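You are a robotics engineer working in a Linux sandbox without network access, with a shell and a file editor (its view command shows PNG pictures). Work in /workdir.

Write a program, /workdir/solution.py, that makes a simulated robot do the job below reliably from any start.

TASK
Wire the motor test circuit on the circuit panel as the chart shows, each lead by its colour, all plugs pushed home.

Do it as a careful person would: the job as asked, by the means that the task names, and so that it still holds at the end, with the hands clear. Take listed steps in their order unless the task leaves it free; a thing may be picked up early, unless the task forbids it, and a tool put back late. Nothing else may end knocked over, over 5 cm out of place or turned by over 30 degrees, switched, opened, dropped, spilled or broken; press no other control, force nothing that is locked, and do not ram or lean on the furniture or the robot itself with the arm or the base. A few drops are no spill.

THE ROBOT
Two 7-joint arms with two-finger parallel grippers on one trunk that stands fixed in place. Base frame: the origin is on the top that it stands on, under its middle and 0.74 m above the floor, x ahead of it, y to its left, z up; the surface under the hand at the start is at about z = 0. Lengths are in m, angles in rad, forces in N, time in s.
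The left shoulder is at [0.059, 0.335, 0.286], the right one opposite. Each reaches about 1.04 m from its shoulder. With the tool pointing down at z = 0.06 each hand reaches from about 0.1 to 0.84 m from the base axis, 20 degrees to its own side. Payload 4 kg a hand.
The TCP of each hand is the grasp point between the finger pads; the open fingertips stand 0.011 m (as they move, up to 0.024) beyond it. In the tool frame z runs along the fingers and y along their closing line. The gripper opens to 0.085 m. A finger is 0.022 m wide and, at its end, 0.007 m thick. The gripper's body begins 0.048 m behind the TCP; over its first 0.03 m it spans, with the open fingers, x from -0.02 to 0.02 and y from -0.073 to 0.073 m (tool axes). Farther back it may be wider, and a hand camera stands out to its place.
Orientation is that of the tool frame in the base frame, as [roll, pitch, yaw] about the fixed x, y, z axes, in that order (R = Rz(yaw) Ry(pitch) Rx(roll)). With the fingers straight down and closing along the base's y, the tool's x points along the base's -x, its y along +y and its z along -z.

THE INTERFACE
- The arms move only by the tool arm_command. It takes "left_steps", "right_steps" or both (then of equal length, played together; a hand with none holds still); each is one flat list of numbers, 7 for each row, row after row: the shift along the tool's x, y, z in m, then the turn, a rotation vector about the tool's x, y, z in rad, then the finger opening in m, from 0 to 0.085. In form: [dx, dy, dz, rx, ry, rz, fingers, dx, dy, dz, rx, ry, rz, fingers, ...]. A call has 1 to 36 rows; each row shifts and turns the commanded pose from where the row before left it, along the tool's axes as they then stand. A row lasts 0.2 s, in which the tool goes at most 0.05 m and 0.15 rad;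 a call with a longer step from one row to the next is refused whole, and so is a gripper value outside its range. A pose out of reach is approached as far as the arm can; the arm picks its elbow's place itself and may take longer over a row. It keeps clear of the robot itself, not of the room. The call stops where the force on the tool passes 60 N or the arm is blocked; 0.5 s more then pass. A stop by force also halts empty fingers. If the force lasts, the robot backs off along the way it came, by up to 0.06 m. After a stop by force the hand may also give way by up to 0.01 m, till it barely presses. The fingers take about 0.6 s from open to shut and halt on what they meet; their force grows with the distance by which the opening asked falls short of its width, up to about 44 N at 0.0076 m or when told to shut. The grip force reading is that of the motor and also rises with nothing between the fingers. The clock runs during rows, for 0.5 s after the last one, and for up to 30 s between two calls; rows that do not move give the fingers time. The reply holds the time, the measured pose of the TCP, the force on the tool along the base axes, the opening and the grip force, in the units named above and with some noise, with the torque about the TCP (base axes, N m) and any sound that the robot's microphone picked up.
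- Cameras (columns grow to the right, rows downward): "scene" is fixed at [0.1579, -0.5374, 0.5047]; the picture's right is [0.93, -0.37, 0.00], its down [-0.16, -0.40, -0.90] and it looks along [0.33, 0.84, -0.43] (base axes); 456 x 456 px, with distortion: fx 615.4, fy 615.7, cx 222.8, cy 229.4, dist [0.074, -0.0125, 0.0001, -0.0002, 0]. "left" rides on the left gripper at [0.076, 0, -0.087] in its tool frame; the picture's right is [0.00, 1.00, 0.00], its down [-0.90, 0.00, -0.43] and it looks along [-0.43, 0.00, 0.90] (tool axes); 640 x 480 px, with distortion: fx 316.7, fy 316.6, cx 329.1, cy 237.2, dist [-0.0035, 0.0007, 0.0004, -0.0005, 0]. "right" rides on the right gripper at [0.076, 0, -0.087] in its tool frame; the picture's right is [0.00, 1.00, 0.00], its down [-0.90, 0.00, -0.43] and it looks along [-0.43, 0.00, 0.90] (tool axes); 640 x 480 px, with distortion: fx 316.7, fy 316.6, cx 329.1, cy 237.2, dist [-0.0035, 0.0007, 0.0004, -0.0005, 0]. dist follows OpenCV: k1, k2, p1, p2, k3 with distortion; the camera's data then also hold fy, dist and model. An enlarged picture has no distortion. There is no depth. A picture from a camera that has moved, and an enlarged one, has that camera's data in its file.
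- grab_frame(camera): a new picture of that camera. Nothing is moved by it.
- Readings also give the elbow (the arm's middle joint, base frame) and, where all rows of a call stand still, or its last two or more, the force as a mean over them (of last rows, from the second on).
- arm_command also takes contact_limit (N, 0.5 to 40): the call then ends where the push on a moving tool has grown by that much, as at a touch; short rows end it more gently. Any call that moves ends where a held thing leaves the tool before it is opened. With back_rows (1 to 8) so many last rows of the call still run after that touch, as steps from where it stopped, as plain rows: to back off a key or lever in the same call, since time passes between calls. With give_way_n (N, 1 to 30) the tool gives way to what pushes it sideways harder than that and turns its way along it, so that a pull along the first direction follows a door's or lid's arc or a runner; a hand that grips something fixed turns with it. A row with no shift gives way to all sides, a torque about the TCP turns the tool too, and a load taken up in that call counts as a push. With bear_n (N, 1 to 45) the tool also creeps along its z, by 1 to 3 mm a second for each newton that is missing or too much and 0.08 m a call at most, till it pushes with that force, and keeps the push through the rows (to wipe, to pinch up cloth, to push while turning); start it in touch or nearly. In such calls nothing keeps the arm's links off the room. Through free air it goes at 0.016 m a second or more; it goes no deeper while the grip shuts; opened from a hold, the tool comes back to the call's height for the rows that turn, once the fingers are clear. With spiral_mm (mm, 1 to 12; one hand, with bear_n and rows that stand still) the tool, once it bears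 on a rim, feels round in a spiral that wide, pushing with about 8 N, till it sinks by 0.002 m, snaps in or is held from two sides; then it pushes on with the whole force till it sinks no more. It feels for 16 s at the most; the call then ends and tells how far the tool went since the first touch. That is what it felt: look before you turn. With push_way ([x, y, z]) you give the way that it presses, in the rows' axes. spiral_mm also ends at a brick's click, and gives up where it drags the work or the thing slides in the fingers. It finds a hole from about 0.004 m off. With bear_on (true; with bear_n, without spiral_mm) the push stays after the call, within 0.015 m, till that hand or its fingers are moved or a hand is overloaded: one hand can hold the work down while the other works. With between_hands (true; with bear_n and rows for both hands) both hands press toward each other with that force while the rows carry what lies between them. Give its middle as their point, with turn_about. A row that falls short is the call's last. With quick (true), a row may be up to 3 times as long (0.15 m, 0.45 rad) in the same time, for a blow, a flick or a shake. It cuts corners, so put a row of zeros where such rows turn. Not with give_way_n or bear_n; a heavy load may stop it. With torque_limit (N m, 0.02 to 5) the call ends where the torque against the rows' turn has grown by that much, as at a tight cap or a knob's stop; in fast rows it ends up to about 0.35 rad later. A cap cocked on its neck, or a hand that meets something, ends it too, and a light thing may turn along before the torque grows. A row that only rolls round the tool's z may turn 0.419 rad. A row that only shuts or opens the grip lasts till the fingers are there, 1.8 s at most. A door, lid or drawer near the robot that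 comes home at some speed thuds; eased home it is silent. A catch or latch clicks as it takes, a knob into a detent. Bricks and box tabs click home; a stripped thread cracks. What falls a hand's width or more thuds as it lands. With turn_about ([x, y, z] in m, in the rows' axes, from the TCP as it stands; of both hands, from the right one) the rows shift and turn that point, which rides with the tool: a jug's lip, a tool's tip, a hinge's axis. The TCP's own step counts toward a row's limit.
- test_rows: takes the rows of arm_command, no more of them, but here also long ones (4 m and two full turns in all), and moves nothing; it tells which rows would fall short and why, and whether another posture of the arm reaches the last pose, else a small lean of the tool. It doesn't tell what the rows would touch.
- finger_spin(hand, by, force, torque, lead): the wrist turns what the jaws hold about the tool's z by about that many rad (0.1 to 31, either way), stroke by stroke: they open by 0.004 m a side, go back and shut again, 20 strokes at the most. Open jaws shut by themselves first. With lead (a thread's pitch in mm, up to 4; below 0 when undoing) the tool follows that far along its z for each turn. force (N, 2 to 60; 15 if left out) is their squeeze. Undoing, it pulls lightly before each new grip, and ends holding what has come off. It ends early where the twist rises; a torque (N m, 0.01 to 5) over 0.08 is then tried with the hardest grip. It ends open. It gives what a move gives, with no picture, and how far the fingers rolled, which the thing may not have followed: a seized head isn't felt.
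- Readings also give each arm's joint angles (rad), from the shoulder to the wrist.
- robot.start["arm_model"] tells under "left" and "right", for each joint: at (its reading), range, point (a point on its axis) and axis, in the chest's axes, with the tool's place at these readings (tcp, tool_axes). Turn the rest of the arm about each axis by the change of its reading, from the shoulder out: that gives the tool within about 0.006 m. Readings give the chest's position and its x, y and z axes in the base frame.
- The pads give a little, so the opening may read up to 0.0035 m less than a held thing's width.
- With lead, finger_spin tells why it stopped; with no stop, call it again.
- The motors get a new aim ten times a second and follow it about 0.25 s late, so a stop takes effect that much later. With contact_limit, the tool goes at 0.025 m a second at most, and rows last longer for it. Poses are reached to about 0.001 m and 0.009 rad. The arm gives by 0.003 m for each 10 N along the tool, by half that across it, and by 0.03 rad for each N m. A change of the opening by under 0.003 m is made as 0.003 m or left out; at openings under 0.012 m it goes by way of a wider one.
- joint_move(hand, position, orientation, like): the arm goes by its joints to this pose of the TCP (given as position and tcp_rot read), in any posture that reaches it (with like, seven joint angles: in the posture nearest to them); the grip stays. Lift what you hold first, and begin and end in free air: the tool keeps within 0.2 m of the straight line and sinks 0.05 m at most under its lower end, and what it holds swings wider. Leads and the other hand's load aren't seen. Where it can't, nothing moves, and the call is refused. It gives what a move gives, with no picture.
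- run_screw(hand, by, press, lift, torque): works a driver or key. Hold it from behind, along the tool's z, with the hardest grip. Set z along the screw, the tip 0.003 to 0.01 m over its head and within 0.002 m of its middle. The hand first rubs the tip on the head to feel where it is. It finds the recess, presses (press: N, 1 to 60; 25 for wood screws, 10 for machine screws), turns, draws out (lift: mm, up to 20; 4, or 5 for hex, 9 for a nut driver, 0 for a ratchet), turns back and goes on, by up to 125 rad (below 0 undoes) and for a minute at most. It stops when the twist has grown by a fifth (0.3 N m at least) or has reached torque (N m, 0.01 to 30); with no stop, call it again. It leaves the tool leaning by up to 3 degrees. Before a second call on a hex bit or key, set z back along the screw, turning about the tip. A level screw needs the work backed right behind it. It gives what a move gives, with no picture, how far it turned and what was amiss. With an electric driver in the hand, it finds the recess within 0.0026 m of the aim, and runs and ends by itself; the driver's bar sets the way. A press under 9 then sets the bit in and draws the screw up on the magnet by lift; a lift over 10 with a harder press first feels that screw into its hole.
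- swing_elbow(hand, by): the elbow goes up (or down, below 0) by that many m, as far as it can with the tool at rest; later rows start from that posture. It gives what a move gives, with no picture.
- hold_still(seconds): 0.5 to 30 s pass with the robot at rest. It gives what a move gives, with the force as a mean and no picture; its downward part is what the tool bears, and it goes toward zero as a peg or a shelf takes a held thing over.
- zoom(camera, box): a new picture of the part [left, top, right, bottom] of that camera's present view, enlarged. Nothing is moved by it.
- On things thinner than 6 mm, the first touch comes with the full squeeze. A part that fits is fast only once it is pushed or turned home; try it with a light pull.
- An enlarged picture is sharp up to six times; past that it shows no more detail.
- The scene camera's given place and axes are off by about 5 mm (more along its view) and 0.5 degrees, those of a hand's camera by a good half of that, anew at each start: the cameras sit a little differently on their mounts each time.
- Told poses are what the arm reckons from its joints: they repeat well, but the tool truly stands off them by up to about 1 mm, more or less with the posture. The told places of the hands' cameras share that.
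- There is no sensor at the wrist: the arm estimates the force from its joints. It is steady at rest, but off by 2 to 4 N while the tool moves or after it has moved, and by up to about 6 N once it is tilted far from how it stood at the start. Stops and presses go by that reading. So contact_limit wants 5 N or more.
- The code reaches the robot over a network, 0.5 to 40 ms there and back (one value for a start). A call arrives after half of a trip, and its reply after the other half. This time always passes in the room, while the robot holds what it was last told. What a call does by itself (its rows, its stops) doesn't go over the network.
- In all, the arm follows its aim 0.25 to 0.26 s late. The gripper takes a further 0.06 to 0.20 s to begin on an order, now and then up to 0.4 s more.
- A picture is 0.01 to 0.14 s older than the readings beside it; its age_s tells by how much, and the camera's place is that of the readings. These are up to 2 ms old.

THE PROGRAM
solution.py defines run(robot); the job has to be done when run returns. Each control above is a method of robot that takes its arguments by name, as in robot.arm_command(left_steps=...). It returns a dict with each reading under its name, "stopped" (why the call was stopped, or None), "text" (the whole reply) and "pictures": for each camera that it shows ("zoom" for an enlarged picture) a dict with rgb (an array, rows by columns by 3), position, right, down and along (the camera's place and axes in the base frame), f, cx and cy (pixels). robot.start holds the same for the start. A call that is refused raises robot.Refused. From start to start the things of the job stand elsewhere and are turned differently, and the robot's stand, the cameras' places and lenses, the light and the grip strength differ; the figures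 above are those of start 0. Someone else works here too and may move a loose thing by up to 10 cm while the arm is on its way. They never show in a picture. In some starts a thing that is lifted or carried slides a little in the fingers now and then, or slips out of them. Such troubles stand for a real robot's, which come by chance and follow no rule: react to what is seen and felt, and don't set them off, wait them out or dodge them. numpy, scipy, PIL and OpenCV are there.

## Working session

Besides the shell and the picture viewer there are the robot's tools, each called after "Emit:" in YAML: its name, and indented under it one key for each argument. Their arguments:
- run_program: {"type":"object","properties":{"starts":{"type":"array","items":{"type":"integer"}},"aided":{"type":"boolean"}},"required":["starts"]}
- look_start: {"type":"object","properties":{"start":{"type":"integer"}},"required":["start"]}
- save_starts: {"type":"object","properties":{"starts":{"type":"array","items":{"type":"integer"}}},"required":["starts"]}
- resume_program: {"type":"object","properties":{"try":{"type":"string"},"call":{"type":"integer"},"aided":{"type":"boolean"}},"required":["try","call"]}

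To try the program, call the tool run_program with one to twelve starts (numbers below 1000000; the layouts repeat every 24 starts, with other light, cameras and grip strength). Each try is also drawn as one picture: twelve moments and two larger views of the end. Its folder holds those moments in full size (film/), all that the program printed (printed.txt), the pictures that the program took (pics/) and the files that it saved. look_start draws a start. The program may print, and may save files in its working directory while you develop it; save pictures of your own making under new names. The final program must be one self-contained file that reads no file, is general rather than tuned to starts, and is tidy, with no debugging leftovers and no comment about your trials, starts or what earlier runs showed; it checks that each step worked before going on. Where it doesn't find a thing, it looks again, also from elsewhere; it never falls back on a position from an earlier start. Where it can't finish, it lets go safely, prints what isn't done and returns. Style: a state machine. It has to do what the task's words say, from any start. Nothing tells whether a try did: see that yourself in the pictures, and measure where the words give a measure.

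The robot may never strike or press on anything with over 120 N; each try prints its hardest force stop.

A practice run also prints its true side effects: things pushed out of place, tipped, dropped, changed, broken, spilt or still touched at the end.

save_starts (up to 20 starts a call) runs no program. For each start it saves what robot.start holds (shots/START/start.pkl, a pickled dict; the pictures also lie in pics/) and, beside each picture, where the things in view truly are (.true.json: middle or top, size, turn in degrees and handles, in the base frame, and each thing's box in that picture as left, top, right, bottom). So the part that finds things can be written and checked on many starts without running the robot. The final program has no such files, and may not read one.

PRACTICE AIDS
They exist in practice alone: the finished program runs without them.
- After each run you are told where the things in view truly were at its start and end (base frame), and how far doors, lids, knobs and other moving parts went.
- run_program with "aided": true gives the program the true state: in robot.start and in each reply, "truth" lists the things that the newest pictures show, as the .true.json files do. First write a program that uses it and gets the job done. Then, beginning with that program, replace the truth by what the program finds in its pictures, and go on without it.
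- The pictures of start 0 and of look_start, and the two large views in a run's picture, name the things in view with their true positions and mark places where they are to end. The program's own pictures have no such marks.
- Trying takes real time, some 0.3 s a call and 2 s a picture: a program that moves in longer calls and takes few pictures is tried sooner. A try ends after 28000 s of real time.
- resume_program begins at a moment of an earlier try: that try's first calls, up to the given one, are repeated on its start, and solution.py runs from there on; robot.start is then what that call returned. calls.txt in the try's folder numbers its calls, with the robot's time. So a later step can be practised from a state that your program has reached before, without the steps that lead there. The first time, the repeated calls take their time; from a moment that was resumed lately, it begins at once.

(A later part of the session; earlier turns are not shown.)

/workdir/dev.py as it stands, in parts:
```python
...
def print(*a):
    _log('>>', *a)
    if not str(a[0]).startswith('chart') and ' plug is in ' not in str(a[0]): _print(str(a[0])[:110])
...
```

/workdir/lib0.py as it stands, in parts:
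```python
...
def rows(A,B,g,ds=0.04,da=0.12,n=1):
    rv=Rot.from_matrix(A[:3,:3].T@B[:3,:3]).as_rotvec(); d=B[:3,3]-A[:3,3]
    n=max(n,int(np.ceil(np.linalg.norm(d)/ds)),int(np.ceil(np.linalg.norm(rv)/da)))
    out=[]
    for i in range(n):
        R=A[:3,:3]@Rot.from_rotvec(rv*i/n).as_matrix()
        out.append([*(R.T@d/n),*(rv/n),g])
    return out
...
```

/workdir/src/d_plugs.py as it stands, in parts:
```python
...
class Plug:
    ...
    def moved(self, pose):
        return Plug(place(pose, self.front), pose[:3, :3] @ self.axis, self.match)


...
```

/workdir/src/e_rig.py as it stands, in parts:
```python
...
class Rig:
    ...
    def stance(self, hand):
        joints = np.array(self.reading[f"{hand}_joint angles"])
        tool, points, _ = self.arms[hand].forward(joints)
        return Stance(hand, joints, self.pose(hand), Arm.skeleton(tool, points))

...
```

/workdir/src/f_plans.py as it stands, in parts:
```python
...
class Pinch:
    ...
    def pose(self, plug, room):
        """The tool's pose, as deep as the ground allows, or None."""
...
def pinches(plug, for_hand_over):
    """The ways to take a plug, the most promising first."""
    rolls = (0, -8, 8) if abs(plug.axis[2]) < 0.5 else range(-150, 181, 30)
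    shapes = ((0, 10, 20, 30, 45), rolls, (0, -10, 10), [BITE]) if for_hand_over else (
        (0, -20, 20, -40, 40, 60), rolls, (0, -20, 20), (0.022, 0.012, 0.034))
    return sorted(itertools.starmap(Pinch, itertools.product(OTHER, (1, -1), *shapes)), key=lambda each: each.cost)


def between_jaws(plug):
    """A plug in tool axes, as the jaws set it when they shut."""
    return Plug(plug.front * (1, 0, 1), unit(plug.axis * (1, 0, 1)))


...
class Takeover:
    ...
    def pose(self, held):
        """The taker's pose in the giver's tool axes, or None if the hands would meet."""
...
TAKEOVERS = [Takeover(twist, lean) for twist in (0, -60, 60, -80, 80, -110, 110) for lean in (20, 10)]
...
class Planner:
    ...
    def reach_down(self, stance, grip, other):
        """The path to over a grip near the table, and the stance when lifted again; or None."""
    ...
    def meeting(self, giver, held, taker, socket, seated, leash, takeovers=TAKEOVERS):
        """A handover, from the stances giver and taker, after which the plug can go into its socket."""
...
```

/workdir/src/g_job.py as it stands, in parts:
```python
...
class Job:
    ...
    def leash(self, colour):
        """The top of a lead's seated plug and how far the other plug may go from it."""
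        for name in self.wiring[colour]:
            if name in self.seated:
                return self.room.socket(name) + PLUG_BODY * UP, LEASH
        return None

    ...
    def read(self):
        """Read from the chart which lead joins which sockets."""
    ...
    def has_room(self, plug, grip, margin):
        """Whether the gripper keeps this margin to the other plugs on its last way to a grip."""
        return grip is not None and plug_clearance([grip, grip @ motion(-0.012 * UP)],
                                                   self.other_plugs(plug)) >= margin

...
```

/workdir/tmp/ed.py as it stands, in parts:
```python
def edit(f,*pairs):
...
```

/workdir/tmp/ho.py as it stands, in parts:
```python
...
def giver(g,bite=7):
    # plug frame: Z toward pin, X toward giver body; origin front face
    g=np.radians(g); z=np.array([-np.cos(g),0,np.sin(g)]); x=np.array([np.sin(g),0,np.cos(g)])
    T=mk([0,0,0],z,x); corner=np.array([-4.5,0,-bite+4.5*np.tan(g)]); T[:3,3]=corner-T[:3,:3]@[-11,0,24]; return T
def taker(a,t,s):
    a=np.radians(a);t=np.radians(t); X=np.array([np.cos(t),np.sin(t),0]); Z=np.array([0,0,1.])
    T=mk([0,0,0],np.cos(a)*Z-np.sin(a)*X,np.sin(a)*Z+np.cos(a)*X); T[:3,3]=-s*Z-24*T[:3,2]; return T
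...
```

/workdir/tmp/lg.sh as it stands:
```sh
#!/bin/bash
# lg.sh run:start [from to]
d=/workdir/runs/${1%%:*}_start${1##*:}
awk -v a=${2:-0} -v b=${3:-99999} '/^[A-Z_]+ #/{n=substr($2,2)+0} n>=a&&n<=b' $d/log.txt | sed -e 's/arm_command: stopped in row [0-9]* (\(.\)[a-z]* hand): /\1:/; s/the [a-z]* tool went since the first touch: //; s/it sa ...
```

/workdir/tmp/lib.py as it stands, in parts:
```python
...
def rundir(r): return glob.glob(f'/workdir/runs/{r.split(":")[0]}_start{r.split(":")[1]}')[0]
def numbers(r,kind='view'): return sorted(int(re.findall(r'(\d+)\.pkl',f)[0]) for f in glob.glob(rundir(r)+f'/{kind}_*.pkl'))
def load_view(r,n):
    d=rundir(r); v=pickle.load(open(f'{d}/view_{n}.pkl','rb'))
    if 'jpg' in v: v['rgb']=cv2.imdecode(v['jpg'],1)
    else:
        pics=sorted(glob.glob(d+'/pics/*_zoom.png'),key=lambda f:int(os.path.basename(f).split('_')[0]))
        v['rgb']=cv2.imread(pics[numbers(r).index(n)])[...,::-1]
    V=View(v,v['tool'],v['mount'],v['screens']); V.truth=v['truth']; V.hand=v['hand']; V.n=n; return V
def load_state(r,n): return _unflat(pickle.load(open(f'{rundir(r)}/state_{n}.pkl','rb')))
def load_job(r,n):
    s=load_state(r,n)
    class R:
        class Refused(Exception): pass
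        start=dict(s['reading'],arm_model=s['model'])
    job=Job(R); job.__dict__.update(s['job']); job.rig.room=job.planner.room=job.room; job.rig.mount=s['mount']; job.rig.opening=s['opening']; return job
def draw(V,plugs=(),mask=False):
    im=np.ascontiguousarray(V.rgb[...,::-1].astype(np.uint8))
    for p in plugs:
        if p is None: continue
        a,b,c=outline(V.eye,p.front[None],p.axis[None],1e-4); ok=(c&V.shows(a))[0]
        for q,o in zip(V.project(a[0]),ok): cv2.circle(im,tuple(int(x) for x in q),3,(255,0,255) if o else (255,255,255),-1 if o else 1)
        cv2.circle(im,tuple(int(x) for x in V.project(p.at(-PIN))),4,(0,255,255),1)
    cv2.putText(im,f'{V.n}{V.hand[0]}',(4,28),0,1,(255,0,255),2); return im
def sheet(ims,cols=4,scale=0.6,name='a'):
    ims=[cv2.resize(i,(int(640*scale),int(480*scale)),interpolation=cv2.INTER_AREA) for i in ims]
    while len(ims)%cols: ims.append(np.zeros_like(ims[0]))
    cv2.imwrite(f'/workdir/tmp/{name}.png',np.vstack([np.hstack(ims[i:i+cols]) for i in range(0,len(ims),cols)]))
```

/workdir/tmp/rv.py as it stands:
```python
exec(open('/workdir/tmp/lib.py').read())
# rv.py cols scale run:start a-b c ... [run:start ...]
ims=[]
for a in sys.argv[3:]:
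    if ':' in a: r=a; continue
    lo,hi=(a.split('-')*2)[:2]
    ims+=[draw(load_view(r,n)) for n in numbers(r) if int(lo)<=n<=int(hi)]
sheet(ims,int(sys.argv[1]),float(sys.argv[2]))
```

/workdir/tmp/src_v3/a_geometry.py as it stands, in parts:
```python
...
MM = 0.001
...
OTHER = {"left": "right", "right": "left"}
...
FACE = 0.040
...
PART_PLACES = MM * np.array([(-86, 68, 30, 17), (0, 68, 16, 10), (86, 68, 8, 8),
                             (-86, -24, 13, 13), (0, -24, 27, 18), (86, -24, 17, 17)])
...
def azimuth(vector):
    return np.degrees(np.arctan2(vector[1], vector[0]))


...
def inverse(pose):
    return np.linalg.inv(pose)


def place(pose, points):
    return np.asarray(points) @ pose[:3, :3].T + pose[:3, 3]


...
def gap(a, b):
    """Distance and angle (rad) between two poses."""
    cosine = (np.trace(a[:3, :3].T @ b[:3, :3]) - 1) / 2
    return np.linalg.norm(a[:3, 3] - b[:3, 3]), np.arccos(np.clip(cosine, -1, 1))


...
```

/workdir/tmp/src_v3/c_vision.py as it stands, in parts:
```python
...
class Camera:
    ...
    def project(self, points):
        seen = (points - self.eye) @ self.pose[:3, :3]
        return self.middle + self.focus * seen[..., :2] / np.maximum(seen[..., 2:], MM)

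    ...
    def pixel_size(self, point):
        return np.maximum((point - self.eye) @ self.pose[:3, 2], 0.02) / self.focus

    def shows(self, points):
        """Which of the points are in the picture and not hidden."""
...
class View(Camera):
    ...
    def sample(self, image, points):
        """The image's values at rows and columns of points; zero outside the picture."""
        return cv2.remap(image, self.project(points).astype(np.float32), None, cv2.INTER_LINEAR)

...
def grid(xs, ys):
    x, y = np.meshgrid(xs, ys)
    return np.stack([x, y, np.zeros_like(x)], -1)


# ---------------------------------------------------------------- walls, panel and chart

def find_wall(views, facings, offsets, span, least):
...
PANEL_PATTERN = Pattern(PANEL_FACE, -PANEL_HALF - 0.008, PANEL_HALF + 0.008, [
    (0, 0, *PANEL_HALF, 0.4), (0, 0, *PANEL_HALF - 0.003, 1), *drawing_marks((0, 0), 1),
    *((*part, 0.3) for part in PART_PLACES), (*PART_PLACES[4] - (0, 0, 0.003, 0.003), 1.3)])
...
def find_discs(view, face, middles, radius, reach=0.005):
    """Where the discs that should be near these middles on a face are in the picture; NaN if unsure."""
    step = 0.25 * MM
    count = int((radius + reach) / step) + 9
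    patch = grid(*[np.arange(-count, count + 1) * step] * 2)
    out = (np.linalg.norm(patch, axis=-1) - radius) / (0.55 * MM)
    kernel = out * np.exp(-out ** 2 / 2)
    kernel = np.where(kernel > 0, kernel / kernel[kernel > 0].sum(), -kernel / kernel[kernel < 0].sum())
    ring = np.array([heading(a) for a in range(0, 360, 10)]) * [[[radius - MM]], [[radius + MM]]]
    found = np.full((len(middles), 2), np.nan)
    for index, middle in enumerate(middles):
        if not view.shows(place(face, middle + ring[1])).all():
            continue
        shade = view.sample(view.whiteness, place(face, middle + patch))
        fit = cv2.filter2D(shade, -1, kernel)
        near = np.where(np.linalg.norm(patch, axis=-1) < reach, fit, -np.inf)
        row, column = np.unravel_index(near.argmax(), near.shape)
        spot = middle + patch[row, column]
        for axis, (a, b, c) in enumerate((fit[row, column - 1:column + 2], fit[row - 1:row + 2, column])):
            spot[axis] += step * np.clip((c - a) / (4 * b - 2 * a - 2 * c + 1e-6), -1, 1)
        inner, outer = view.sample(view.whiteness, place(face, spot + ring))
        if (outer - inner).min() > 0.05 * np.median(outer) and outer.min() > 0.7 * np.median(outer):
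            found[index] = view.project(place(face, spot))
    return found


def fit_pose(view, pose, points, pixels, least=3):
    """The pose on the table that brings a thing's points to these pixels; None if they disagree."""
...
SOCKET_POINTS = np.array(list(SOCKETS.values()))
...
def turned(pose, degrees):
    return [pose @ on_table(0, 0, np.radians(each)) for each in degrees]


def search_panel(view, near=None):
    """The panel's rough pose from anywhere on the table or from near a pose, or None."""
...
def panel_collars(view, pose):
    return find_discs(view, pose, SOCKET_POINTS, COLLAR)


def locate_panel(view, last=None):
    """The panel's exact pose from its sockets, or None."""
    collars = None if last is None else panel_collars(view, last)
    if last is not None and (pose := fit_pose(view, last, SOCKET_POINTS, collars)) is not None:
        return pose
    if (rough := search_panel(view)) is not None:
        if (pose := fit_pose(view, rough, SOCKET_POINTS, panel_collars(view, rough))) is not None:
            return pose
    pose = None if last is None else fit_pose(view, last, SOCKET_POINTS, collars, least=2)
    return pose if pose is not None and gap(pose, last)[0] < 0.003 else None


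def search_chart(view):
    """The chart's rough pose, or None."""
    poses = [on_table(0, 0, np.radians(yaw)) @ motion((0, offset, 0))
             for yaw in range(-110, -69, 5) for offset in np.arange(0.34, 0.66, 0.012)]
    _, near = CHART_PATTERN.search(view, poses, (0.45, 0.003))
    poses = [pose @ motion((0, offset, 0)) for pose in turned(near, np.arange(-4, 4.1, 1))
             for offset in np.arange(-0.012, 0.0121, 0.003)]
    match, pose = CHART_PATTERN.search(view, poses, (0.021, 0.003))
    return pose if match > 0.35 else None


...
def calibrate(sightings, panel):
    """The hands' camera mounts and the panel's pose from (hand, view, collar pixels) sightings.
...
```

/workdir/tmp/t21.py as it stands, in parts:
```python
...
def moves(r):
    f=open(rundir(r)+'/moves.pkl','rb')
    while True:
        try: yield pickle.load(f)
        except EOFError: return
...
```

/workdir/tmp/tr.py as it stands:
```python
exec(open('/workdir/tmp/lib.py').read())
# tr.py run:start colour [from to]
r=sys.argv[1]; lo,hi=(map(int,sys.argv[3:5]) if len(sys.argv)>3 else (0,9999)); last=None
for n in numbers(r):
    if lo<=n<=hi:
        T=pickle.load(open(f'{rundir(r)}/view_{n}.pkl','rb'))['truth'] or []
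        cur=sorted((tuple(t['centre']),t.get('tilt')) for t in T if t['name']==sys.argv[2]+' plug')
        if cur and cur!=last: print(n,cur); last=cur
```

```bash
cd /workdir; grep -n "pop" runs/021_start*/log.txt | cut -c1-150; W=200 tmp/lg.sh 021:23 0 200 | grep -v "^APPROACH.*err \[[^>]*$" | cut -c1-200; W=230 tmp/lg.sh 021:23 1110 1300 | grep -v "^APPROACH.*err \[[^>]*$" | cut -c1-230; python tmp/tr.py 021:23 yellow 100 345; cat tmp/t17.py
```

```text
runs/021_start21/log.txt:311:  #531 arm_command:  ['heard: pop']
runs/021_start22/log.txt:49:  #124 arm_command:  ['heard: pop']
runs/021_start23/log.txt:86:  #168 arm_command:  ['heard: pop']

SURVEY#0
CALIBRATE#4 | cal rms 0.036 [12, 12, 12, 11, 12, 12]
READ#17
WATCH#19 | blue METER - [0.217 0.157 0.006] az -167 el 0 m 0.53 ('left', 1, 0, -8, 0, 0.007) True
HAND_OVER#32 | meet (0, 20) | held a89 d1 m 0.58 err [-1.2 -1.1 -0. ]
INSERT#43 | held a24 d4 m 0.45 err [-1. 0.5 0.7] | held not seen | held a23 d0 m 0.59 err [-0.7 -0.3 1.1] | p11.9 | snap | home True [-0.7 0.4 0.8]
WATCH#64 | blue MOTOR + [0.135 0.042 0.007] az -171 el -17 m 0.50 ('left', -1, 20, 0, 0, 0.007) True
HAND_OVER#76 | meet (-110, 10) | held a-69 d1 m 0.80 err [0.3 0.3 0.4]
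INSERT#87 | held a9 d1 m 0.63 err [-0.4 -0.3 1.6] | p12.4 | snap | home True [ 0.5 -0. 0.3]
WATCH#99 | yellow SWITCH 1 [0.319 0.229 0.006] az -174 el 0 m 0.56 ('left', 1, 10, 0, 0, 0.007) True
HAND_OVER#110 | meet (0, 20) | held a79 d1 m 0.61 err [-1.1 -0.9 0.2]
INSERT#120 | held a14 d1 m 0.70 err [-1. 1. 0.1] | p12.2 | #129 r:sank ['[-0.0001, -0.0006, -0.0057]'] | #130 arm_command: ['heard: snap'] | home True [ 1.8 1.9 -6.5]
WATCH#132 | yellow METER + [0.34 0.142 0.006] az 57 el 0 m 0.58 ('left', 1, 0, 0, 10, 0.007) True
HAND_OVER#142 | meet (0, 20) | held a89 d1 m 0.66 err [-0.9 -0.7 0.8]
INSERT#152 | held a18 d2 m 0.51 err [0.2 0.4 1.1] | p12.5 | snap | home True [ 0. -0. 0.4]
WATCH#164 | #168 arm_command: ['heard: pop'] | red BATTERY + [0.309 0.316 0.006] az -150 el 0 m 0.68 ('left', 1, 0, -8, 0, 0.007) True
HAND_OVER#178 | meet (0, 20) | held a89 d0 m 0.71 err [-0.8 -1.1 0.1]
INSERT#188 | held a22 d2 m 0.61 err [-0.5 1.1 0.6] | p12.1 | snap | home True [ 1.1 -0.2 -0.1]
WATCH#200 | red SWITCH 2 [0.199 0.125 0.006] az 135 el 0 m 0.55 ('left', -1, 10, 0, 0, 0.007) True


WATCH#1111 | yellow SWITCH 1 [0.273 0.149 0.006] az 86 el 0 m 0.60 ('left', 1, 0, 0, 0, 0.022) False | cpu 8
LAY_DOWN#1121
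WATCH#1125 | yellow SWITCH 1 [0.272 0.148 0.006] az 85 el 0 m 0.60 ('left', 1, 20, 0, 0, 0.007) True
HAND_OVER#1136 |>> hand_over: the hands cannot meet
RECOVER#1138 | panel? [ 294.2 -114.2] -104.1
LAY_DOWN#1143
WATCH#1147 | yellow SWITCH 1 [0.332 0.08 0.006] az 59 el -17 m 0.57 ('left', 1, 10, 0, 0, 0.007) True
HAND_OVER#1159 | meet (0, 10) | held a82 d2 m 0.66 err [-1.6 -0.4 0.3]
INSERT#1169 | panel? [ 294.4 -112.9] -104.0 | held a22 d2 m 0.56 err [-1.4 0.3 -0.5] | panel? [ 294.9 -113. ] -104.0 | no view left | held a19 d4 m 0.73 err [-0. 1.7 1.8] | p13.1 | snap | home True [-0.9 0.3 1.9]
WATCH#1191 | yellow SWITCH 1 [0.332 0.08 0.007] az 59 el -22 m 0.47 ('left', 1, 10, 0, 0, 0.007) True
INSPECT#1191 | stands blue 2.5 | stands blue 6.5 | stands yellow 3.5 | stands red 2.0 | stands red 2.0 | stands green 2.0 | stands green 2.0 | stands yellow 1.0 | stands blue 2.5
WATCH#1208 | yellow SWITCH 1 [0.332 0.08 0.007] az 59 el -22 m 0.47 ('left', 1, 10, 0, 0, 0.007) True |>> done: all plugs are home

103 [((0.326, 0.263, 0.006), 90), ((0.328, 0.229, 0.006), 90)]
113 [((0.353, 0.188, 0.006), 89), ((0.361, 0.109, 0.174), 65)]
122 [((0.291, -0.082, 0.123), 2), ((0.337, 0.134, 0.007), 77)]
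135 [((0.292, -0.08, 0.05), 1), ((0.335, 0.134, 0.006), 90)]
145 [((0.292, -0.08, 0.05), 1), ((0.36, 0.108, 0.174), 65)]
154 [((0.2, -0.083, 0.123), 2), ((0.292, -0.08, 0.05), 1)]
170 [((0.24, -0.082, 0.05), 1), ((0.429, -0.113, 0.01), 70)]
237 [((0.24, -0.082, 0.05), 0), ((0.429, -0.113, 0.01), 71)]
300 [((0.24, -0.082, 0.05), 0), ((0.429, -0.113, 0.01), 70)]
336 [((0.24, -0.082, 0.05), 0), ((0.43, -0.112, 0.011), 68)]
exec(open('/workdir/tmp/lib.py').read())
r,st,colour=sys.argv[1],int(sys.argv[2]),sys.argv[3]; job=load_job(r,st); nxt=min([n for n in numbers(r,'state') if n>st]+[9999])
N=[n for n in numbers(r) if st<n<=nxt]; ims=[]
for a,b in zip(N,N[1:]):
    A,B=load_view(r,a),load_view(r,b)
    if b==a+1 and A.hand=='left' and B.hand=='right':
        P=find_plugs([A,B],colour,job.room,job.standing); print(a,[(p.front,p.axis,round(p.match,2)) for p in P],len(blobs(A,colour)),len(blobs(B,colour)))
        ims+=[draw(A,P),draw(B,P)]
        for p in P[:1]:
            pl=[(q,q.pose(p,job.room)) for q in pinches(p,False) if q.hand=='left']; pl=[(q,g) for q,g in pl if g is not None]
            print('   poses',len(pl),'room',sum(job.has_room(p,g,MM) for q,g in pl),sum(job.has_room(p,g,-0.008) for q,g in pl),'clear',sum(job.rig.clearance([g],None,None)[0]>0 for q,g in pl))
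sheet(ims[:12],4,0.55)
```

```bash
cd /workdir; python tmp/rv.py 3 0.75 021:23 153-172 | tail -1; cat > tmp/mv.py <<'P'
import pickle,numpy as np,sys
exec(open('/workdir/tmp/lib.py').read())
f=open(rundir(sys.argv[1])+'/moves.pkl','rb')
while True:
    try: m=pickle.load(f)
    except EOFError: break
    if int(sys.argv[2])<=m[0]<=int(sys.argv[3]):
        a,b=m[3],m[4][-1]; print(m[0],m[1],'from',a[:3,3],'z',a[:3,2].round(1),'cam %.0f'%azimuth(a[:3,0]),'to',b[:3,3],'z',b[:3,2].round(1),'cam %.0f'%azimuth(b[:3,0]),len(m[4]),m[6] and m[6][:60] or '')
P
python tmp/mv.py 021:23 140 172; W=260 tmp/lg.sh 021:22 100 135; python tmp/mv.py 021:22 105 128
```

```text
140 left from [0.341 0.145 0.041] z [-0. -0. -1.] cam 67 to [0.341 0.146 0.026] z [-0. -0. -1.] cam 67 5 
142 left from [0.341 0.146 0.026] z [ 0.  0. -1.] cam 67 to [0.341 0.146 0.16 ] z [-0. -0. -1.] cam 67 10 
143 left from [0.341 0.146 0.16 ] z [ 0.  0. -1.] cam 67 to [0.36  0.13  0.187] z [ 0.  -0.4 -0.9] cam 90 6 
144 right from [0.301 0.021 0.304] z [ 0.1  0.5 -0.8] cam -127 to [0.36  0.075 0.242] z [ 0.   0.7 -0.7] cam 90 31 
148 right from [0.358 0.084 0.204] z [ 0.   0.7 -0.7] cam 90 to [0.359 0.089 0.193] z [ 0.   0.7 -0.7] cam 90 5 
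152 left from [0.36  0.13  0.187] z [-0.  -0.4 -0.9] cam 90 to [0.36  0.159 0.25 ] z [-0.  -0.4 -0.9] cam 90 5 
153 right from [0.359 0.089 0.193] z [ 0.   0.7 -0.7] cam 90 to [ 0.207 -0.083  0.149] z [-0.3 -0.  -0.9] cam 2 16 
155 left from [0.359 0.16  0.25 ] z [-0.  -0.4 -0.9] cam 90 to [0.269 0.041 0.179] z [-0.3 -0.9 -0.4] cam 153 11 
158 right from [ 0.208 -0.082  0.149] z [-0.3 -0.  -0.9] cam 1 to [ 0.206 -0.083  0.095] z [-0.3 -0.  -0.9] cam 2 5 
160 right from [ 0.206 -0.083  0.095] z [-0.3 -0.  -0.9] cam 2 to [ 0.206 -0.083  0.086] z [-0.3 -0.  -0.9] cam 2 6 
163 right from [ 0.208 -0.082  0.075] z [-0.3 -0.  -0.9] cam 2 to [ 0.254 -0.08   0.16 ] z [-0.3 -0.  -0.9] cam 2 8 
167 left from [0.27  0.042 0.179] z [-0.2 -0.9 -0.4] cam 153 to [0.35  0.129 0.352] z [-0.   0.2 -1. ] cam 91 14 
168 right from [ 0.254 -0.08   0.16 ] z [-0.4 -0.  -0.9] cam 2 to [0.319 0.03  0.22 ] z [ 0.   0.6 -0.8] cam 88 15 

UNPLUG#117 | #124 arm_command: ['heard: pop']
LAY_DOWN#125
WATCH#129 | blue METER - [0.277 0.456 0.006] az 81 el 0 m 0.63 ('left', 1, 0, 8, 0, 0.007) True
APPROACH#135 | [0.277 0.456 0.006] az 81 el 0 m 0.45 err [-0.7 -0.3 -0.5]

106 left from [0.415 0.579 0.273] z [ 0.2 -0.1 -1. ] cam 2 to [0.215 0.148 0.388] z [ 0.2 -0.1 -1. ] cam 2 14 
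108 right from [0.51  0.349 0.217] z [ 0.   0.7 -0.8] cam 180 to [ 0.245 -0.092  0.346] z [ 0.2  0.5 -0.8] cam -92 40 
112 left from [0.214 0.148 0.387] z [ 0.3 -0.1 -1. ] cam 2 to [0.255 0.579 0.273] z [ 0.2 -0.1 -1. ] cam 2 13 
114 right from [ 0.244 -0.09   0.347] z [ 0.2  0.5 -0.8] cam -92 to [0.321 0.391 0.248] z [ 0.1  0.5 -0.8] cam -127 48 
119 right from [0.32  0.391 0.248] z [ 0.1  0.5 -0.8] cam -126 to [ 0.36  -0.267  0.22 ] z [ 0.  0. -1.] cam -90 47 
120 left from [0.255 0.58  0.273] z [ 0.2 -0.1 -1. ] cam 2 to [0.25  0.175 0.143] z [-0.   0.3 -1. ] cam -90 16 
122 left from [0.25  0.175 0.143] z [-0.   0.3 -1. ] cam -90 to [0.249 0.193 0.076] z [-0.   0.3 -1. ] cam -90 16 
124 left from [0.249 0.193 0.076] z [ 0.   0.3 -1. ] cam -90 to [0.249 0.193 0.146] z [ 0.   0.3 -1. ] cam -90 11 
125 left from [0.248 0.193 0.146] z [ 0.   0.3 -1. ] cam -90 to [0.52  0.536 0.42 ] z [ 0.  0. -1.] cam -90 18 
126 left from [0.52  0.536 0.419] z [-0. -0. -1.] cam -90 to [0.309 0.441 0.16 ] z [-0.4  0.6 -0.7] cam 120 23 
127 left from [0.309 0.44  0.16 ] z [-0.4  0.6 -0.7] cam 120 to [0.284 0.484 0.035] z [-0.4  0.6 -0.7] cam 120 29 
```

View /workdir/tmp/a.png

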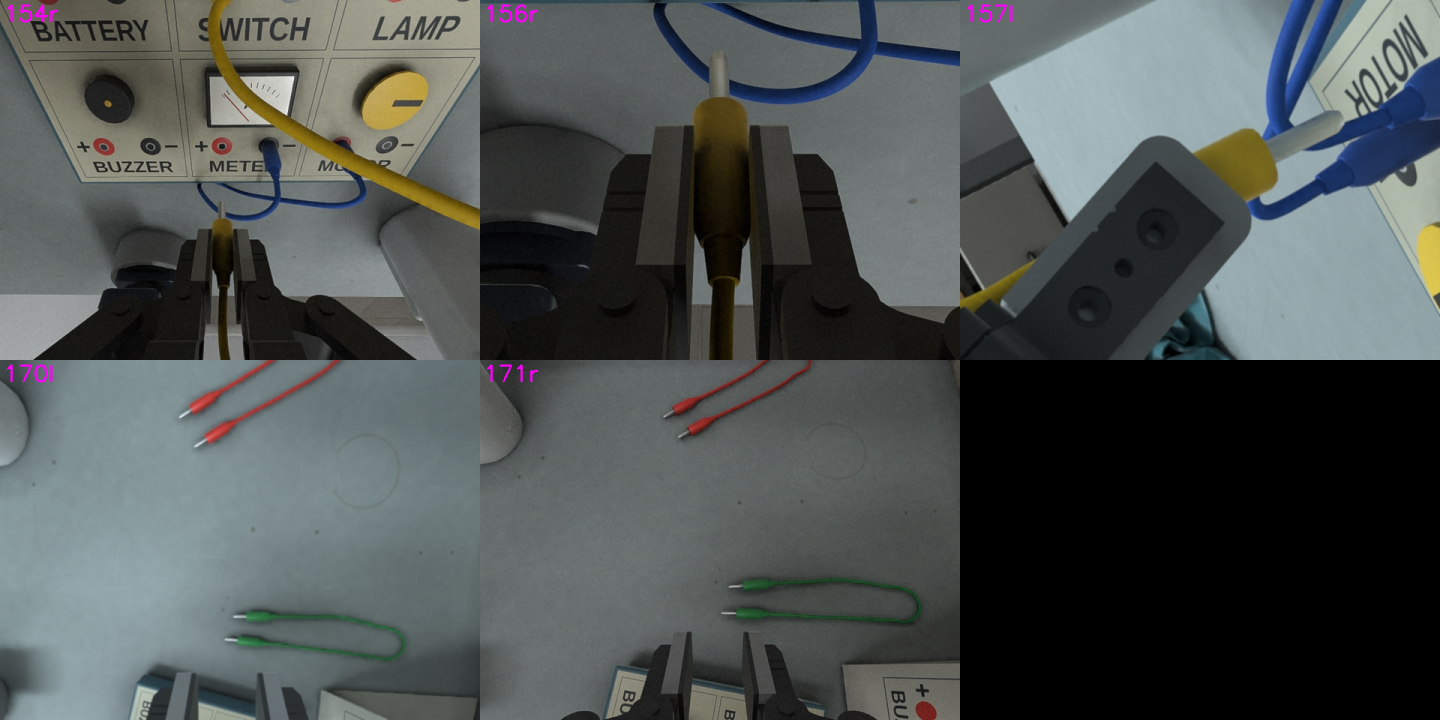

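```bash
cd /workdir; export OMP_NUM_THREADS=1 OPENBLAS_NUM_THREADS=1; cat > tmp/t31.py <<'P'
exec(open('/workdir/tmp/lib.py').read())
import collections
def why(job,giver,held,taker,socket,leash):
    self=job.planner; rig=job.rig; C=collections.Counter()
    print(' held',(held.front*1000).round(1),held.axis.round(2),'takeovers ok',[(t.twist,t.lean) for t in TAKEOVERS if t.pose(held) is not None])
    r0,t0,i0=rig.route,rig.trace,self.insertion; depth=[0]
    def wrap(f,name):
        def g(st,*a,**k):
            depth[0]+=1
            try: r=f(st,*a,**k)
            finally: depth[0]-=1
            if depth[0]==0: C[name,st.hand,bool(r)]+=1
            return r
        return g
    rig.route,rig.trace,self.insertion=wrap(r0,'route'),wrap(t0,'trace'),wrap(i0,'ins')
    t=time.time(); m=self.meeting(giver,held,taker,socket,job.standing,leash)
    rig.route,rig.trace,self.insertion=r0,t0,i0
    print(' ',bool(m),dict(C),'%.1f s'%(time.time()-t)); print('  joints',giver.joints,taker.joints,taker.pose[:3,3])
for a in sys.argv[1:]:
    r,n=a.split('@'); job=load_job(r,int(n)); e=job.errand; print(a,e.pinch)
    if job.holder:
        why(job,job.rig.stance(job.holder),job.held,job.rig.stance(OTHER[job.holder]),e.socket,job.leash(e.colour))
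    else:
        for pinch in pinches(e.plug,True)[:3]:
            grip=pinch.pose(e.plug,job.room); taker=job.rig.stance(OTHER[pinch.hand])
            f=job.planner.reach_down(job.rig.stance(pinch.hand),grip,taker); print(pinch,bool(f),job.has_room(e.plug,grip,MM))
            if f: why(job,f[1],between_jaws(e.plug.moved(inverse(grip))),taker,e.socket,job.leash(e.colour))
P
ls runs/021_start23/state_4[234]*; python tmp/t31.py 021:21@37 021:23@1136 021:23@428 2>&1 | cut -c1-250
```

```text
runs/021_start23/state_420.pkl
runs/021_start23/state_424.pkl
runs/021_start23/state_428.pkl
runs/021_start23/state_43.pkl
runs/021_start23/state_430.pkl
runs/021_start23/state_434.pkl
runs/021_start23/state_438.pkl
runs/021_start23/state_442.pkl
runs/021_start23/state_444.pkl
runs/021_start23/state_448.pkl
021:21@37 Pinch(hand='left', side=-1, lean=20, roll=8, skew=0, bite=0.007)
 held [ 3.3  0.  24.2] [-0.94 -0.    0.34] takeovers ok []
  False {} 0.0 s
  joints [-0.579  0.251 -0.403  2.244  0.133  1.042  0.347] [ 0.723  0.086 -0.007  2.079  0.005  0.979  0.843] [ 0.28  -0.133  0.22 ]
021:23@1136 Pinch(hand='left', side=1, lean=20, roll=0, skew=0, bite=0.007)
 held [-4.7  0.  20.4] [0.94 0.   0.34] takeovers ok [(0, 10), (-60, 10), (60, 10), (-110, 10), (110, 10)]
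  False {('route', 'left', True): 50, ('route', 'right', True): 20, ('trace', 'right', False): 12, ('route', 'right', False): 30, ('trace', 'right', True): 8, ('trace', 'left', True): 6, ('ins', 'right', False): 6, ('trace', 'left', False): 2, ('rout
  joints [-1.564 -0.529 -2.276  1.951 -0.108  1.073 -2.159] [ 2.271 -0.11   2.269  2.093  0.108  0.981  1.511] [ 0.36  -0.332  0.221]
021:23@428 Pinch(hand='left', side=1, lean=0, roll=0, skew=0, bite=0.022)
Pinch(hand='left', side=1, lean=0, roll=0, skew=0, bite=0.007) True True
 held [-4.  0. 20.] [ 1. -0. -0.] takeovers ok [(0, 20), (0, 10), (-60, 20), (-60, 10), (60, 20), (60, 10), (-80, 20), (-80, 10), (80, 20), (80, 10), (-110, 20), (-110, 10), (110, 20), (110, 10)]
  False {('route', 'left', True): 48, ('route', 'right', True): 18, ('trace', 'right', False): 18, ('route', 'right', False): 30, ('route', 'left', False): 12} 0.5 s
  joints [-1.659 -0.27  -2.108  2.228 -0.326  0.8   -1.717] [ 2.831 -0.36   2.066  2.208 -0.487  0.33   1.293] [0.323 0.03  0.22 ]
Pinch(hand='left', side=1, lean=10, roll=0, skew=0, bite=0.007) False True
Pinch(hand='left', side=-1, lean=0, roll=0, skew=0, bite=0.007) False True
```

```bash
cd /workdir; export OMP_NUM_THREADS=1 OPENBLAS_NUM_THREADS=1; python - <<'P'
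exec(open('/workdir/tmp/lib.py').read())
for d in sorted(glob.glob('runs/01[5-9]*')+glob.glob('runs/02[01]*')):
    if not os.path.exists(d+'/moves.pkl'): continue
    f=open(d+'/moves.pkl','rb'); J={'left':[],'right':[]}
    while True:
        try: m=pickle.load(f)
        except EOFError: break
        J[m[1]].append(m[5])
    if len(J['left'])>20: print(d[5:],*['%s max|j2| %.1f frac>1.3 %.2f |'%(h,np.abs(np.array(J[h])[:,2]).max(),(np.abs(np.array(J[h])[:,2])>1.3).mean()) for h in J])
job=load_job('021:23',428)
for h in OTHER: a=job.rig.arms[h]; print(a.low,a.high,a.axes[:3].round(1).tolist(),a.at)
P
```

```text
015_start10 left max|j2| 1.2 frac>1.3 0.00 | right max|j2| 0.9 frac>1.3 0.00 |
015_start11 left max|j2| 1.5 frac>1.3 0.01 | right max|j2| 2.6 frac>1.3 0.17 |
015_start14 left max|j2| 1.9 frac>1.3 0.01 | right max|j2| 1.3 frac>1.3 0.00 |
015_start15 left max|j2| 1.0 frac>1.3 0.00 | right max|j2| 1.1 frac>1.3 0.00 |
015_start4 left max|j2| 2.9 frac>1.3 0.81 | right max|j2| 2.6 frac>1.3 0.17 |
015_start8 left max|j2| 1.3 frac>1.3 0.00 | right max|j2| 0.9 frac>1.3 0.00 |
019_start11 left max|j2| 2.7 frac>1.3 0.86 | right max|j2| 1.3 frac>1.3 0.00 |
020_start8 left max|j2| 0.3 frac>1.3 0.00 | right max|j2| 0.9 frac>1.3 0.00 |
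021_start12 left max|j2| 1.5 frac>1.3 0.04 | right max|j2| 1.1 frac>1.3 0.00 |
021_start13 left max|j2| 1.4 frac>1.3 0.02 | right max|j2| 1.0 frac>1.3 0.00 |
021_start16 left max|j2| 1.2 frac>1.3 0.00 | right max|j2| 1.4 frac>1.3 0.02 |
021_start17 left max|j2| 1.2 frac>1.3 0.00 | right max|j2| 0.8 frac>1.3 0.00 |
021_start18 left max|j2| 1.3 frac>1.3 0.00 | right max|j2| 1.2 frac>1.3 0.00 |
021_start20 left max|j2| 0.9 frac>1.3 0.00 | right max|j2| 0.7 frac>1.3 0.00 |
021_start21 left max|j2| 2.4 frac>1.3 0.03 | right max|j2| 2.9 frac>1.3 0.07 |
021_start22 left max|j2| 2.9 frac>1.3 0.76 | right max|j2| 1.4 frac>1.3 0.01 |
021_start23 left max|j2| 2.8 frac>1.3 1.00 | right max|j2| 2.9 frac>1.3 0.16 |
[-3.054 -2.199 -3.054  0.035 -3.054 -2.042 -3.054] [3.054 2.199 3.054 2.531 3.054 2.042 3.054] [[0.0, 0.0, -1.0], [-1.0, 0.1, -0.0], [-0.0, -0.3, 0.9]] [-1.479 -0.327 -1.042  1.809 -0.281  1.505 -2.661]
[-3.054 -2.199 -3.054  0.035 -3.054 -2.042 -3.054] [3.054 2.199 3.054 2.531 3.054 2.042 3.054] [[0.0, 0.0, 1.0], [-0.9, 0.4, -0.0], [-0.1, -0.3, -0.9]] [ 1.156  0.326  0.562  1.344 -0.172  1.52   2.533]
```

```bash
cd /workdir; export OMP_NUM_THREADS=1 OPENBLAS_NUM_THREADS=1; cp -r src tmp/src_v4; cat tmp/ed.py; cat > tmp/e1.py <<'P'
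exec(open('tmp/ed.py').read())
edit('c', ('def locate_panel(view, last=None):', 'def search_chart(view):'), '''LABEL_POINTS = np.array([(x + shift, y, FACE) for x in PART_PLACES[:3, 0] for y in (0.012, -0.080)
                         for shift in (-0.014, 0, 0.014)])
LABEL_STEP = 0.5 * MM


def label_points(pose, middle, margin=0):
    """A grid over a piece of a name on the panel, wider by a margin of so many steps."""
    return place(pose, middle + LABEL_STEP * grid(*(np.arange(-n - margin, n + margin + 1) for n in (18, 12))))


def photograph_labels(views, pose):
    """Pieces of the names on the panel, each from the view that shows it best."""
    patches = []
    for middle in LABEL_POINTS:
        points = label_points(pose, middle)
        view = min(views, key=lambda each: each.pixel_size(place(pose, middle)).item() - each.shows(points).mean())
        patches.append(view.sample(view.whiteness, points))
    return patches


def find_labels(view, pose, patches, reach=24):
    """Where those pieces are in the picture, within so many steps of their places; NaN if unsure."""
    found = np.full((len(LABEL_POINTS), 2), np.nan)
    for index, (middle, patch) in enumerate(zip(LABEL_POINTS, patches)):
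        if not view.shows(place(pose, middle)[None])[0]:
            continue
        blur = 0.5 * view.pixel_size(place(pose, middle)).item() / LABEL_STEP
        match = cv2.matchTemplate(view.sample(view.whiteness, label_points(pose, middle, reach)),
                                  cv2.GaussianBlur(patch, (0, 0), blur), cv2.TM_CCOEFF_NORMED)
        if match[1:-1, 1:-1].max() > 0.8:
            spot = middle + LABEL_STEP * (peak(match) - (reach, reach, 0))
            found[index] = view.project(place(pose, spot))
    return found


def locate_panel(view, last, labels):
    """The panel's exact pose from its sockets and their names, or None.

    It is looked for where it was last, then round about there, then anywhere.
    """
    for search in (lambda: last, lambda: PANEL_PATTERN.search(view, turned(last, range(-24, 25, 3)), 0.075)[1],
                   lambda: search_panel(view)):
        if (pose := search()) is None:
            break
        rough = fit_pose(view, pose, LABEL_POINTS, find_labels(view, pose, labels))
        pose = pose if rough is None else rough
        pixels = np.vstack([panel_collars(view, pose), find_labels(view, pose, labels, 4)])
        if (pose := fit_pose(view, pose, np.vstack([SOCKET_POINTS, LABEL_POINTS]), pixels)) is not None:
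            return pose
    return None


def search_chart(view):''',
'''        near = np.where(np.linalg.norm(patch, axis=-1) < reach, fit, -np.inf)
        row, column = np.unravel_index(near.argmax(), near.shape)
        spot = middle + patch[row, column]
        for axis, (a, b, c) in enumerate((fit[row, column - 1:column + 2], fit[row - 1:row + 2, column])):
            spot[axis] += step * np.clip((c - a) / (4 * b - 2 * a - 2 * c + 1e-6), -1, 1)
''', '''        spot = middle + patch[0, 0] + step * peak(fit, np.linalg.norm(patch, axis=-1)[1:-1, 1:-1] < reach)
''',
'''# ---------------------------------------------------------------- walls, panel and chart
''', '''def peak(image, allowed=True):
    """The place of the highest allowed value inside an image's border, to a part of a pixel."""
    inside = np.where(allowed, image[1:-1, 1:-1], -np.inf)
    row, column = np.add(np.unravel_index(inside.argmax(), inside.shape), 1)
    parts = [np.clip((c - a) / (4 * b - 2 * a - 2 * c + 1e-6), -1, 1)
             for a, b, c in (image[row, column - 1:column + 2], image[row - 1:row + 2, column])]
    return np.array([column + parts[0], row + parts[1], 0])


# ---------------------------------------------------------------- walls, panel and chart
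''')
P
python tmp/e1.py; grep -n "def search_chart" src/c_vision.py
```

```text
def edit(f,*pairs):
    f=__import__('glob').glob('/workdir/src/'+f+'*')[0] if len(f)==1 else f
    s=open(f).read()
    for a,b in zip(pairs[::2],pairs[1::2]):
        if isinstance(a,tuple):
            i=s.index(a[0]); j=s.index(a[1],i) if a[1] else len(s); s=s[:i]+b+s[j:]
        else:
            assert s.count(a)==1,(f,a,s.count(a)); s=s.replace(a,b)
    open(f,'w').write(s)
300:def search_chart(view):def search_chart(view):
```

```bash
cd /workdir; export OMP_NUM_THREADS=1 OPENBLAS_NUM_THREADS=1; sed -i 's/def search_chart(view):def search_chart(view):/def search_chart(view):/' src/c_vision.py; cat >> tmp/lib.py <<'P'
def labels_of(r):
    S=numbers(r,'state'); a=[n for n in S if load_state(r,n)['state']=='calibrate'][-1]; b=min(n for n in S if n>a)
    pose=load_state(r,b)['job']['room'].panel; sights=[]
    for n in numbers(r):
        if a<n<=b:
            v=load_view(r,n); p=search_panel(v,pose)
            if p is not None: sights.append((v.hand,v,panel_collars(v,p)))
    m,p,e=calibrate(sights,pose); return photograph_labels([v for _,v,_ in sights],p)
P
cat > tmp/t32.py <<'P'
exec(open('/workdir/tmp/lib.py').read())
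old={}; exec('\n\n'.join(open(f).read() for f in sorted(glob.glob('/workdir/tmp/src_v4/[abc]*.py'))),old)
for r in sys.argv[1:]:
    L=labels_of(r); S=numbers(r,'state'); rows=[]; t0=time.time()
    N=[n for n in numbers(r) if n>25]
    for n in N[::max(1,len(N)//70)]:
        v=load_view(r,n); last=load_state(r,max(s for s in S if s<n))['job']['room'].panel
        T=[t for t in v.truth if 'panel' in t['name']]
        if not T or v.shows(place(last,SOCKET_POINTS)).sum()<3: continue
        a=old['locate_panel'](v,last); b=locate_panel(v,last,L)
        e=lambda p: np.nan if p is None else np.linalg.norm(p[:2,3]-T[0]['centre'][:2])*1000
        rows.append((n,e(a),e(b),np.nan if a is None or b is None else gap(a,b)[0]*1000,v.pixel_size(last[:3,3]).item()*1000,v.shows(place(last,SOCKET_POINTS)).sum()))
    R=np.array(rows); print(r,len(R),'old ok',np.isfinite(R[:,1]).sum(),'new ok',np.isfinite(R[:,2]).sum(),'err',np.nanmedian(R[:,1]).round(2),np.nanmedian(R[:,2]).round(2),'max',np.nanmax(R[:,1]).round(1),np.nanmax(R[:,2]).round(1),'diff',np.nanpercentile(R[:,3],[50,90,100]).round(2),'%.0fs'%(time.time()-t0))
    print('  new fails',[(int(x[0]),round(x[4],1),int(x[5]),'o' if x[1]==x[1] else '') for x in R if np.isnan(x[2])],'bad',[(int(x[0]),round(x[2],1)) for x in R if x[2]>3])
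P
(python tmp/t32.py 021:21 021:13 021:17 > tmp/o1.txt &  python tmp/t32.py 021:23 021:22 021:12 > tmp/o2.txt; wait); cat tmp/o1.txt tmp/o2.txt | sed 's/np.float64//g' | cut -c1-600
```

```text
021:21 39 old ok 11 new ok 31 err 0.9 1.05 max 2.2 2.4 diff [0.07 0.11 0.19] 24s
  new fails [(238, (0.5), 4, ''), (249, (0.2), 4, ''), (318, (0.2), 3, ''), (445, (0.2), 4, ''), (448, (0.2), 3, ''), (482, (0.2), 3, ''), (654, (1.0), 3, ''), (690, (0.1), 3, '')] bad []
021:13 36 old ok 13 new ok 33 err 0.95 0.63 max 1.6 1.5 diff [0.04 0.06 0.15] 21s
  new fails [(67, (0.1), 3, 'o'), (80, (0.2), 3, 'o'), (85, (0.1), 3, '')] bad []
021:17 25 old ok 15 new ok 20 err 0.37 0.43 max 0.9 0.9 diff [0.1  0.13 0.21] 11s
  new fails [(179, (0.2), 5, ''), (447, (0.5), 6, ''), (463, (0.3), 3, ''), (478, (0.2), 3, ''), (492, (0.2), 3, '')] bad []
021:23 14 old ok 7 new ok 13 err 0.89 0.81 max 1.3 1.3 diff [0.04 0.09 0.1 ] 7s
  new fails [(339, (0.2), 3, '')] bad []
021:22 37 old ok 28 new ok 34 err 0.97 0.92 max 2.0 1.9 diff [0.07 0.16 0.26] 15s
  new fails [(39, (0.4), 8, ''), (241, (0.2), 5, ''), (394, (0.4), 8, 'o')] bad []
021:12 25 old ok 12 new ok 18 err 0.53 0.57 max 5.1 5.2 diff [0.08 0.15 0.2 ] 15s
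  new fails [(205, (0.4), 4, ''), (240, (0.4), 5, ''), (272, (0.4), 6, ''), (321, (0.2), 3, ''), (322, (0.2), 3, ''), (324, (0.2), 3, ''), (325, (0.2), 3, '')] bad [(26, (5.2))]
```

```bash
cd /workdir; export OMP_NUM_THREADS=1 OPENBLAS_NUM_THREADS=1; python - <<'P'
exec(open('/workdir/tmp/lib.py').read())
ims=[]
for r,ns in (('021:22',(39,394)),('021:17',(447,)),('021:12',(272,26))):
    L=labels_of(r); S=numbers(r,'state')
    for n in ns:
        v=load_view(r,n); last=load_state(r,max(s for s in S if s<n))['job']['room'].panel; im=draw(v)
        for q in np.vstack([find_labels(v,last,L),panel_collars(v,last)]):
            if q[0]==q[0]: cv2.circle(im,tuple(int(x) for x in q),6,(255,0,255),2)
        for q in v.project(place(last,LABEL_POINTS)): cv2.circle(im,tuple(int(x) for x in q),2,(0,255,255),-1)
        ims.append(im)
sheet(ims,3,0.7)
P
```

```text
(no output)
```

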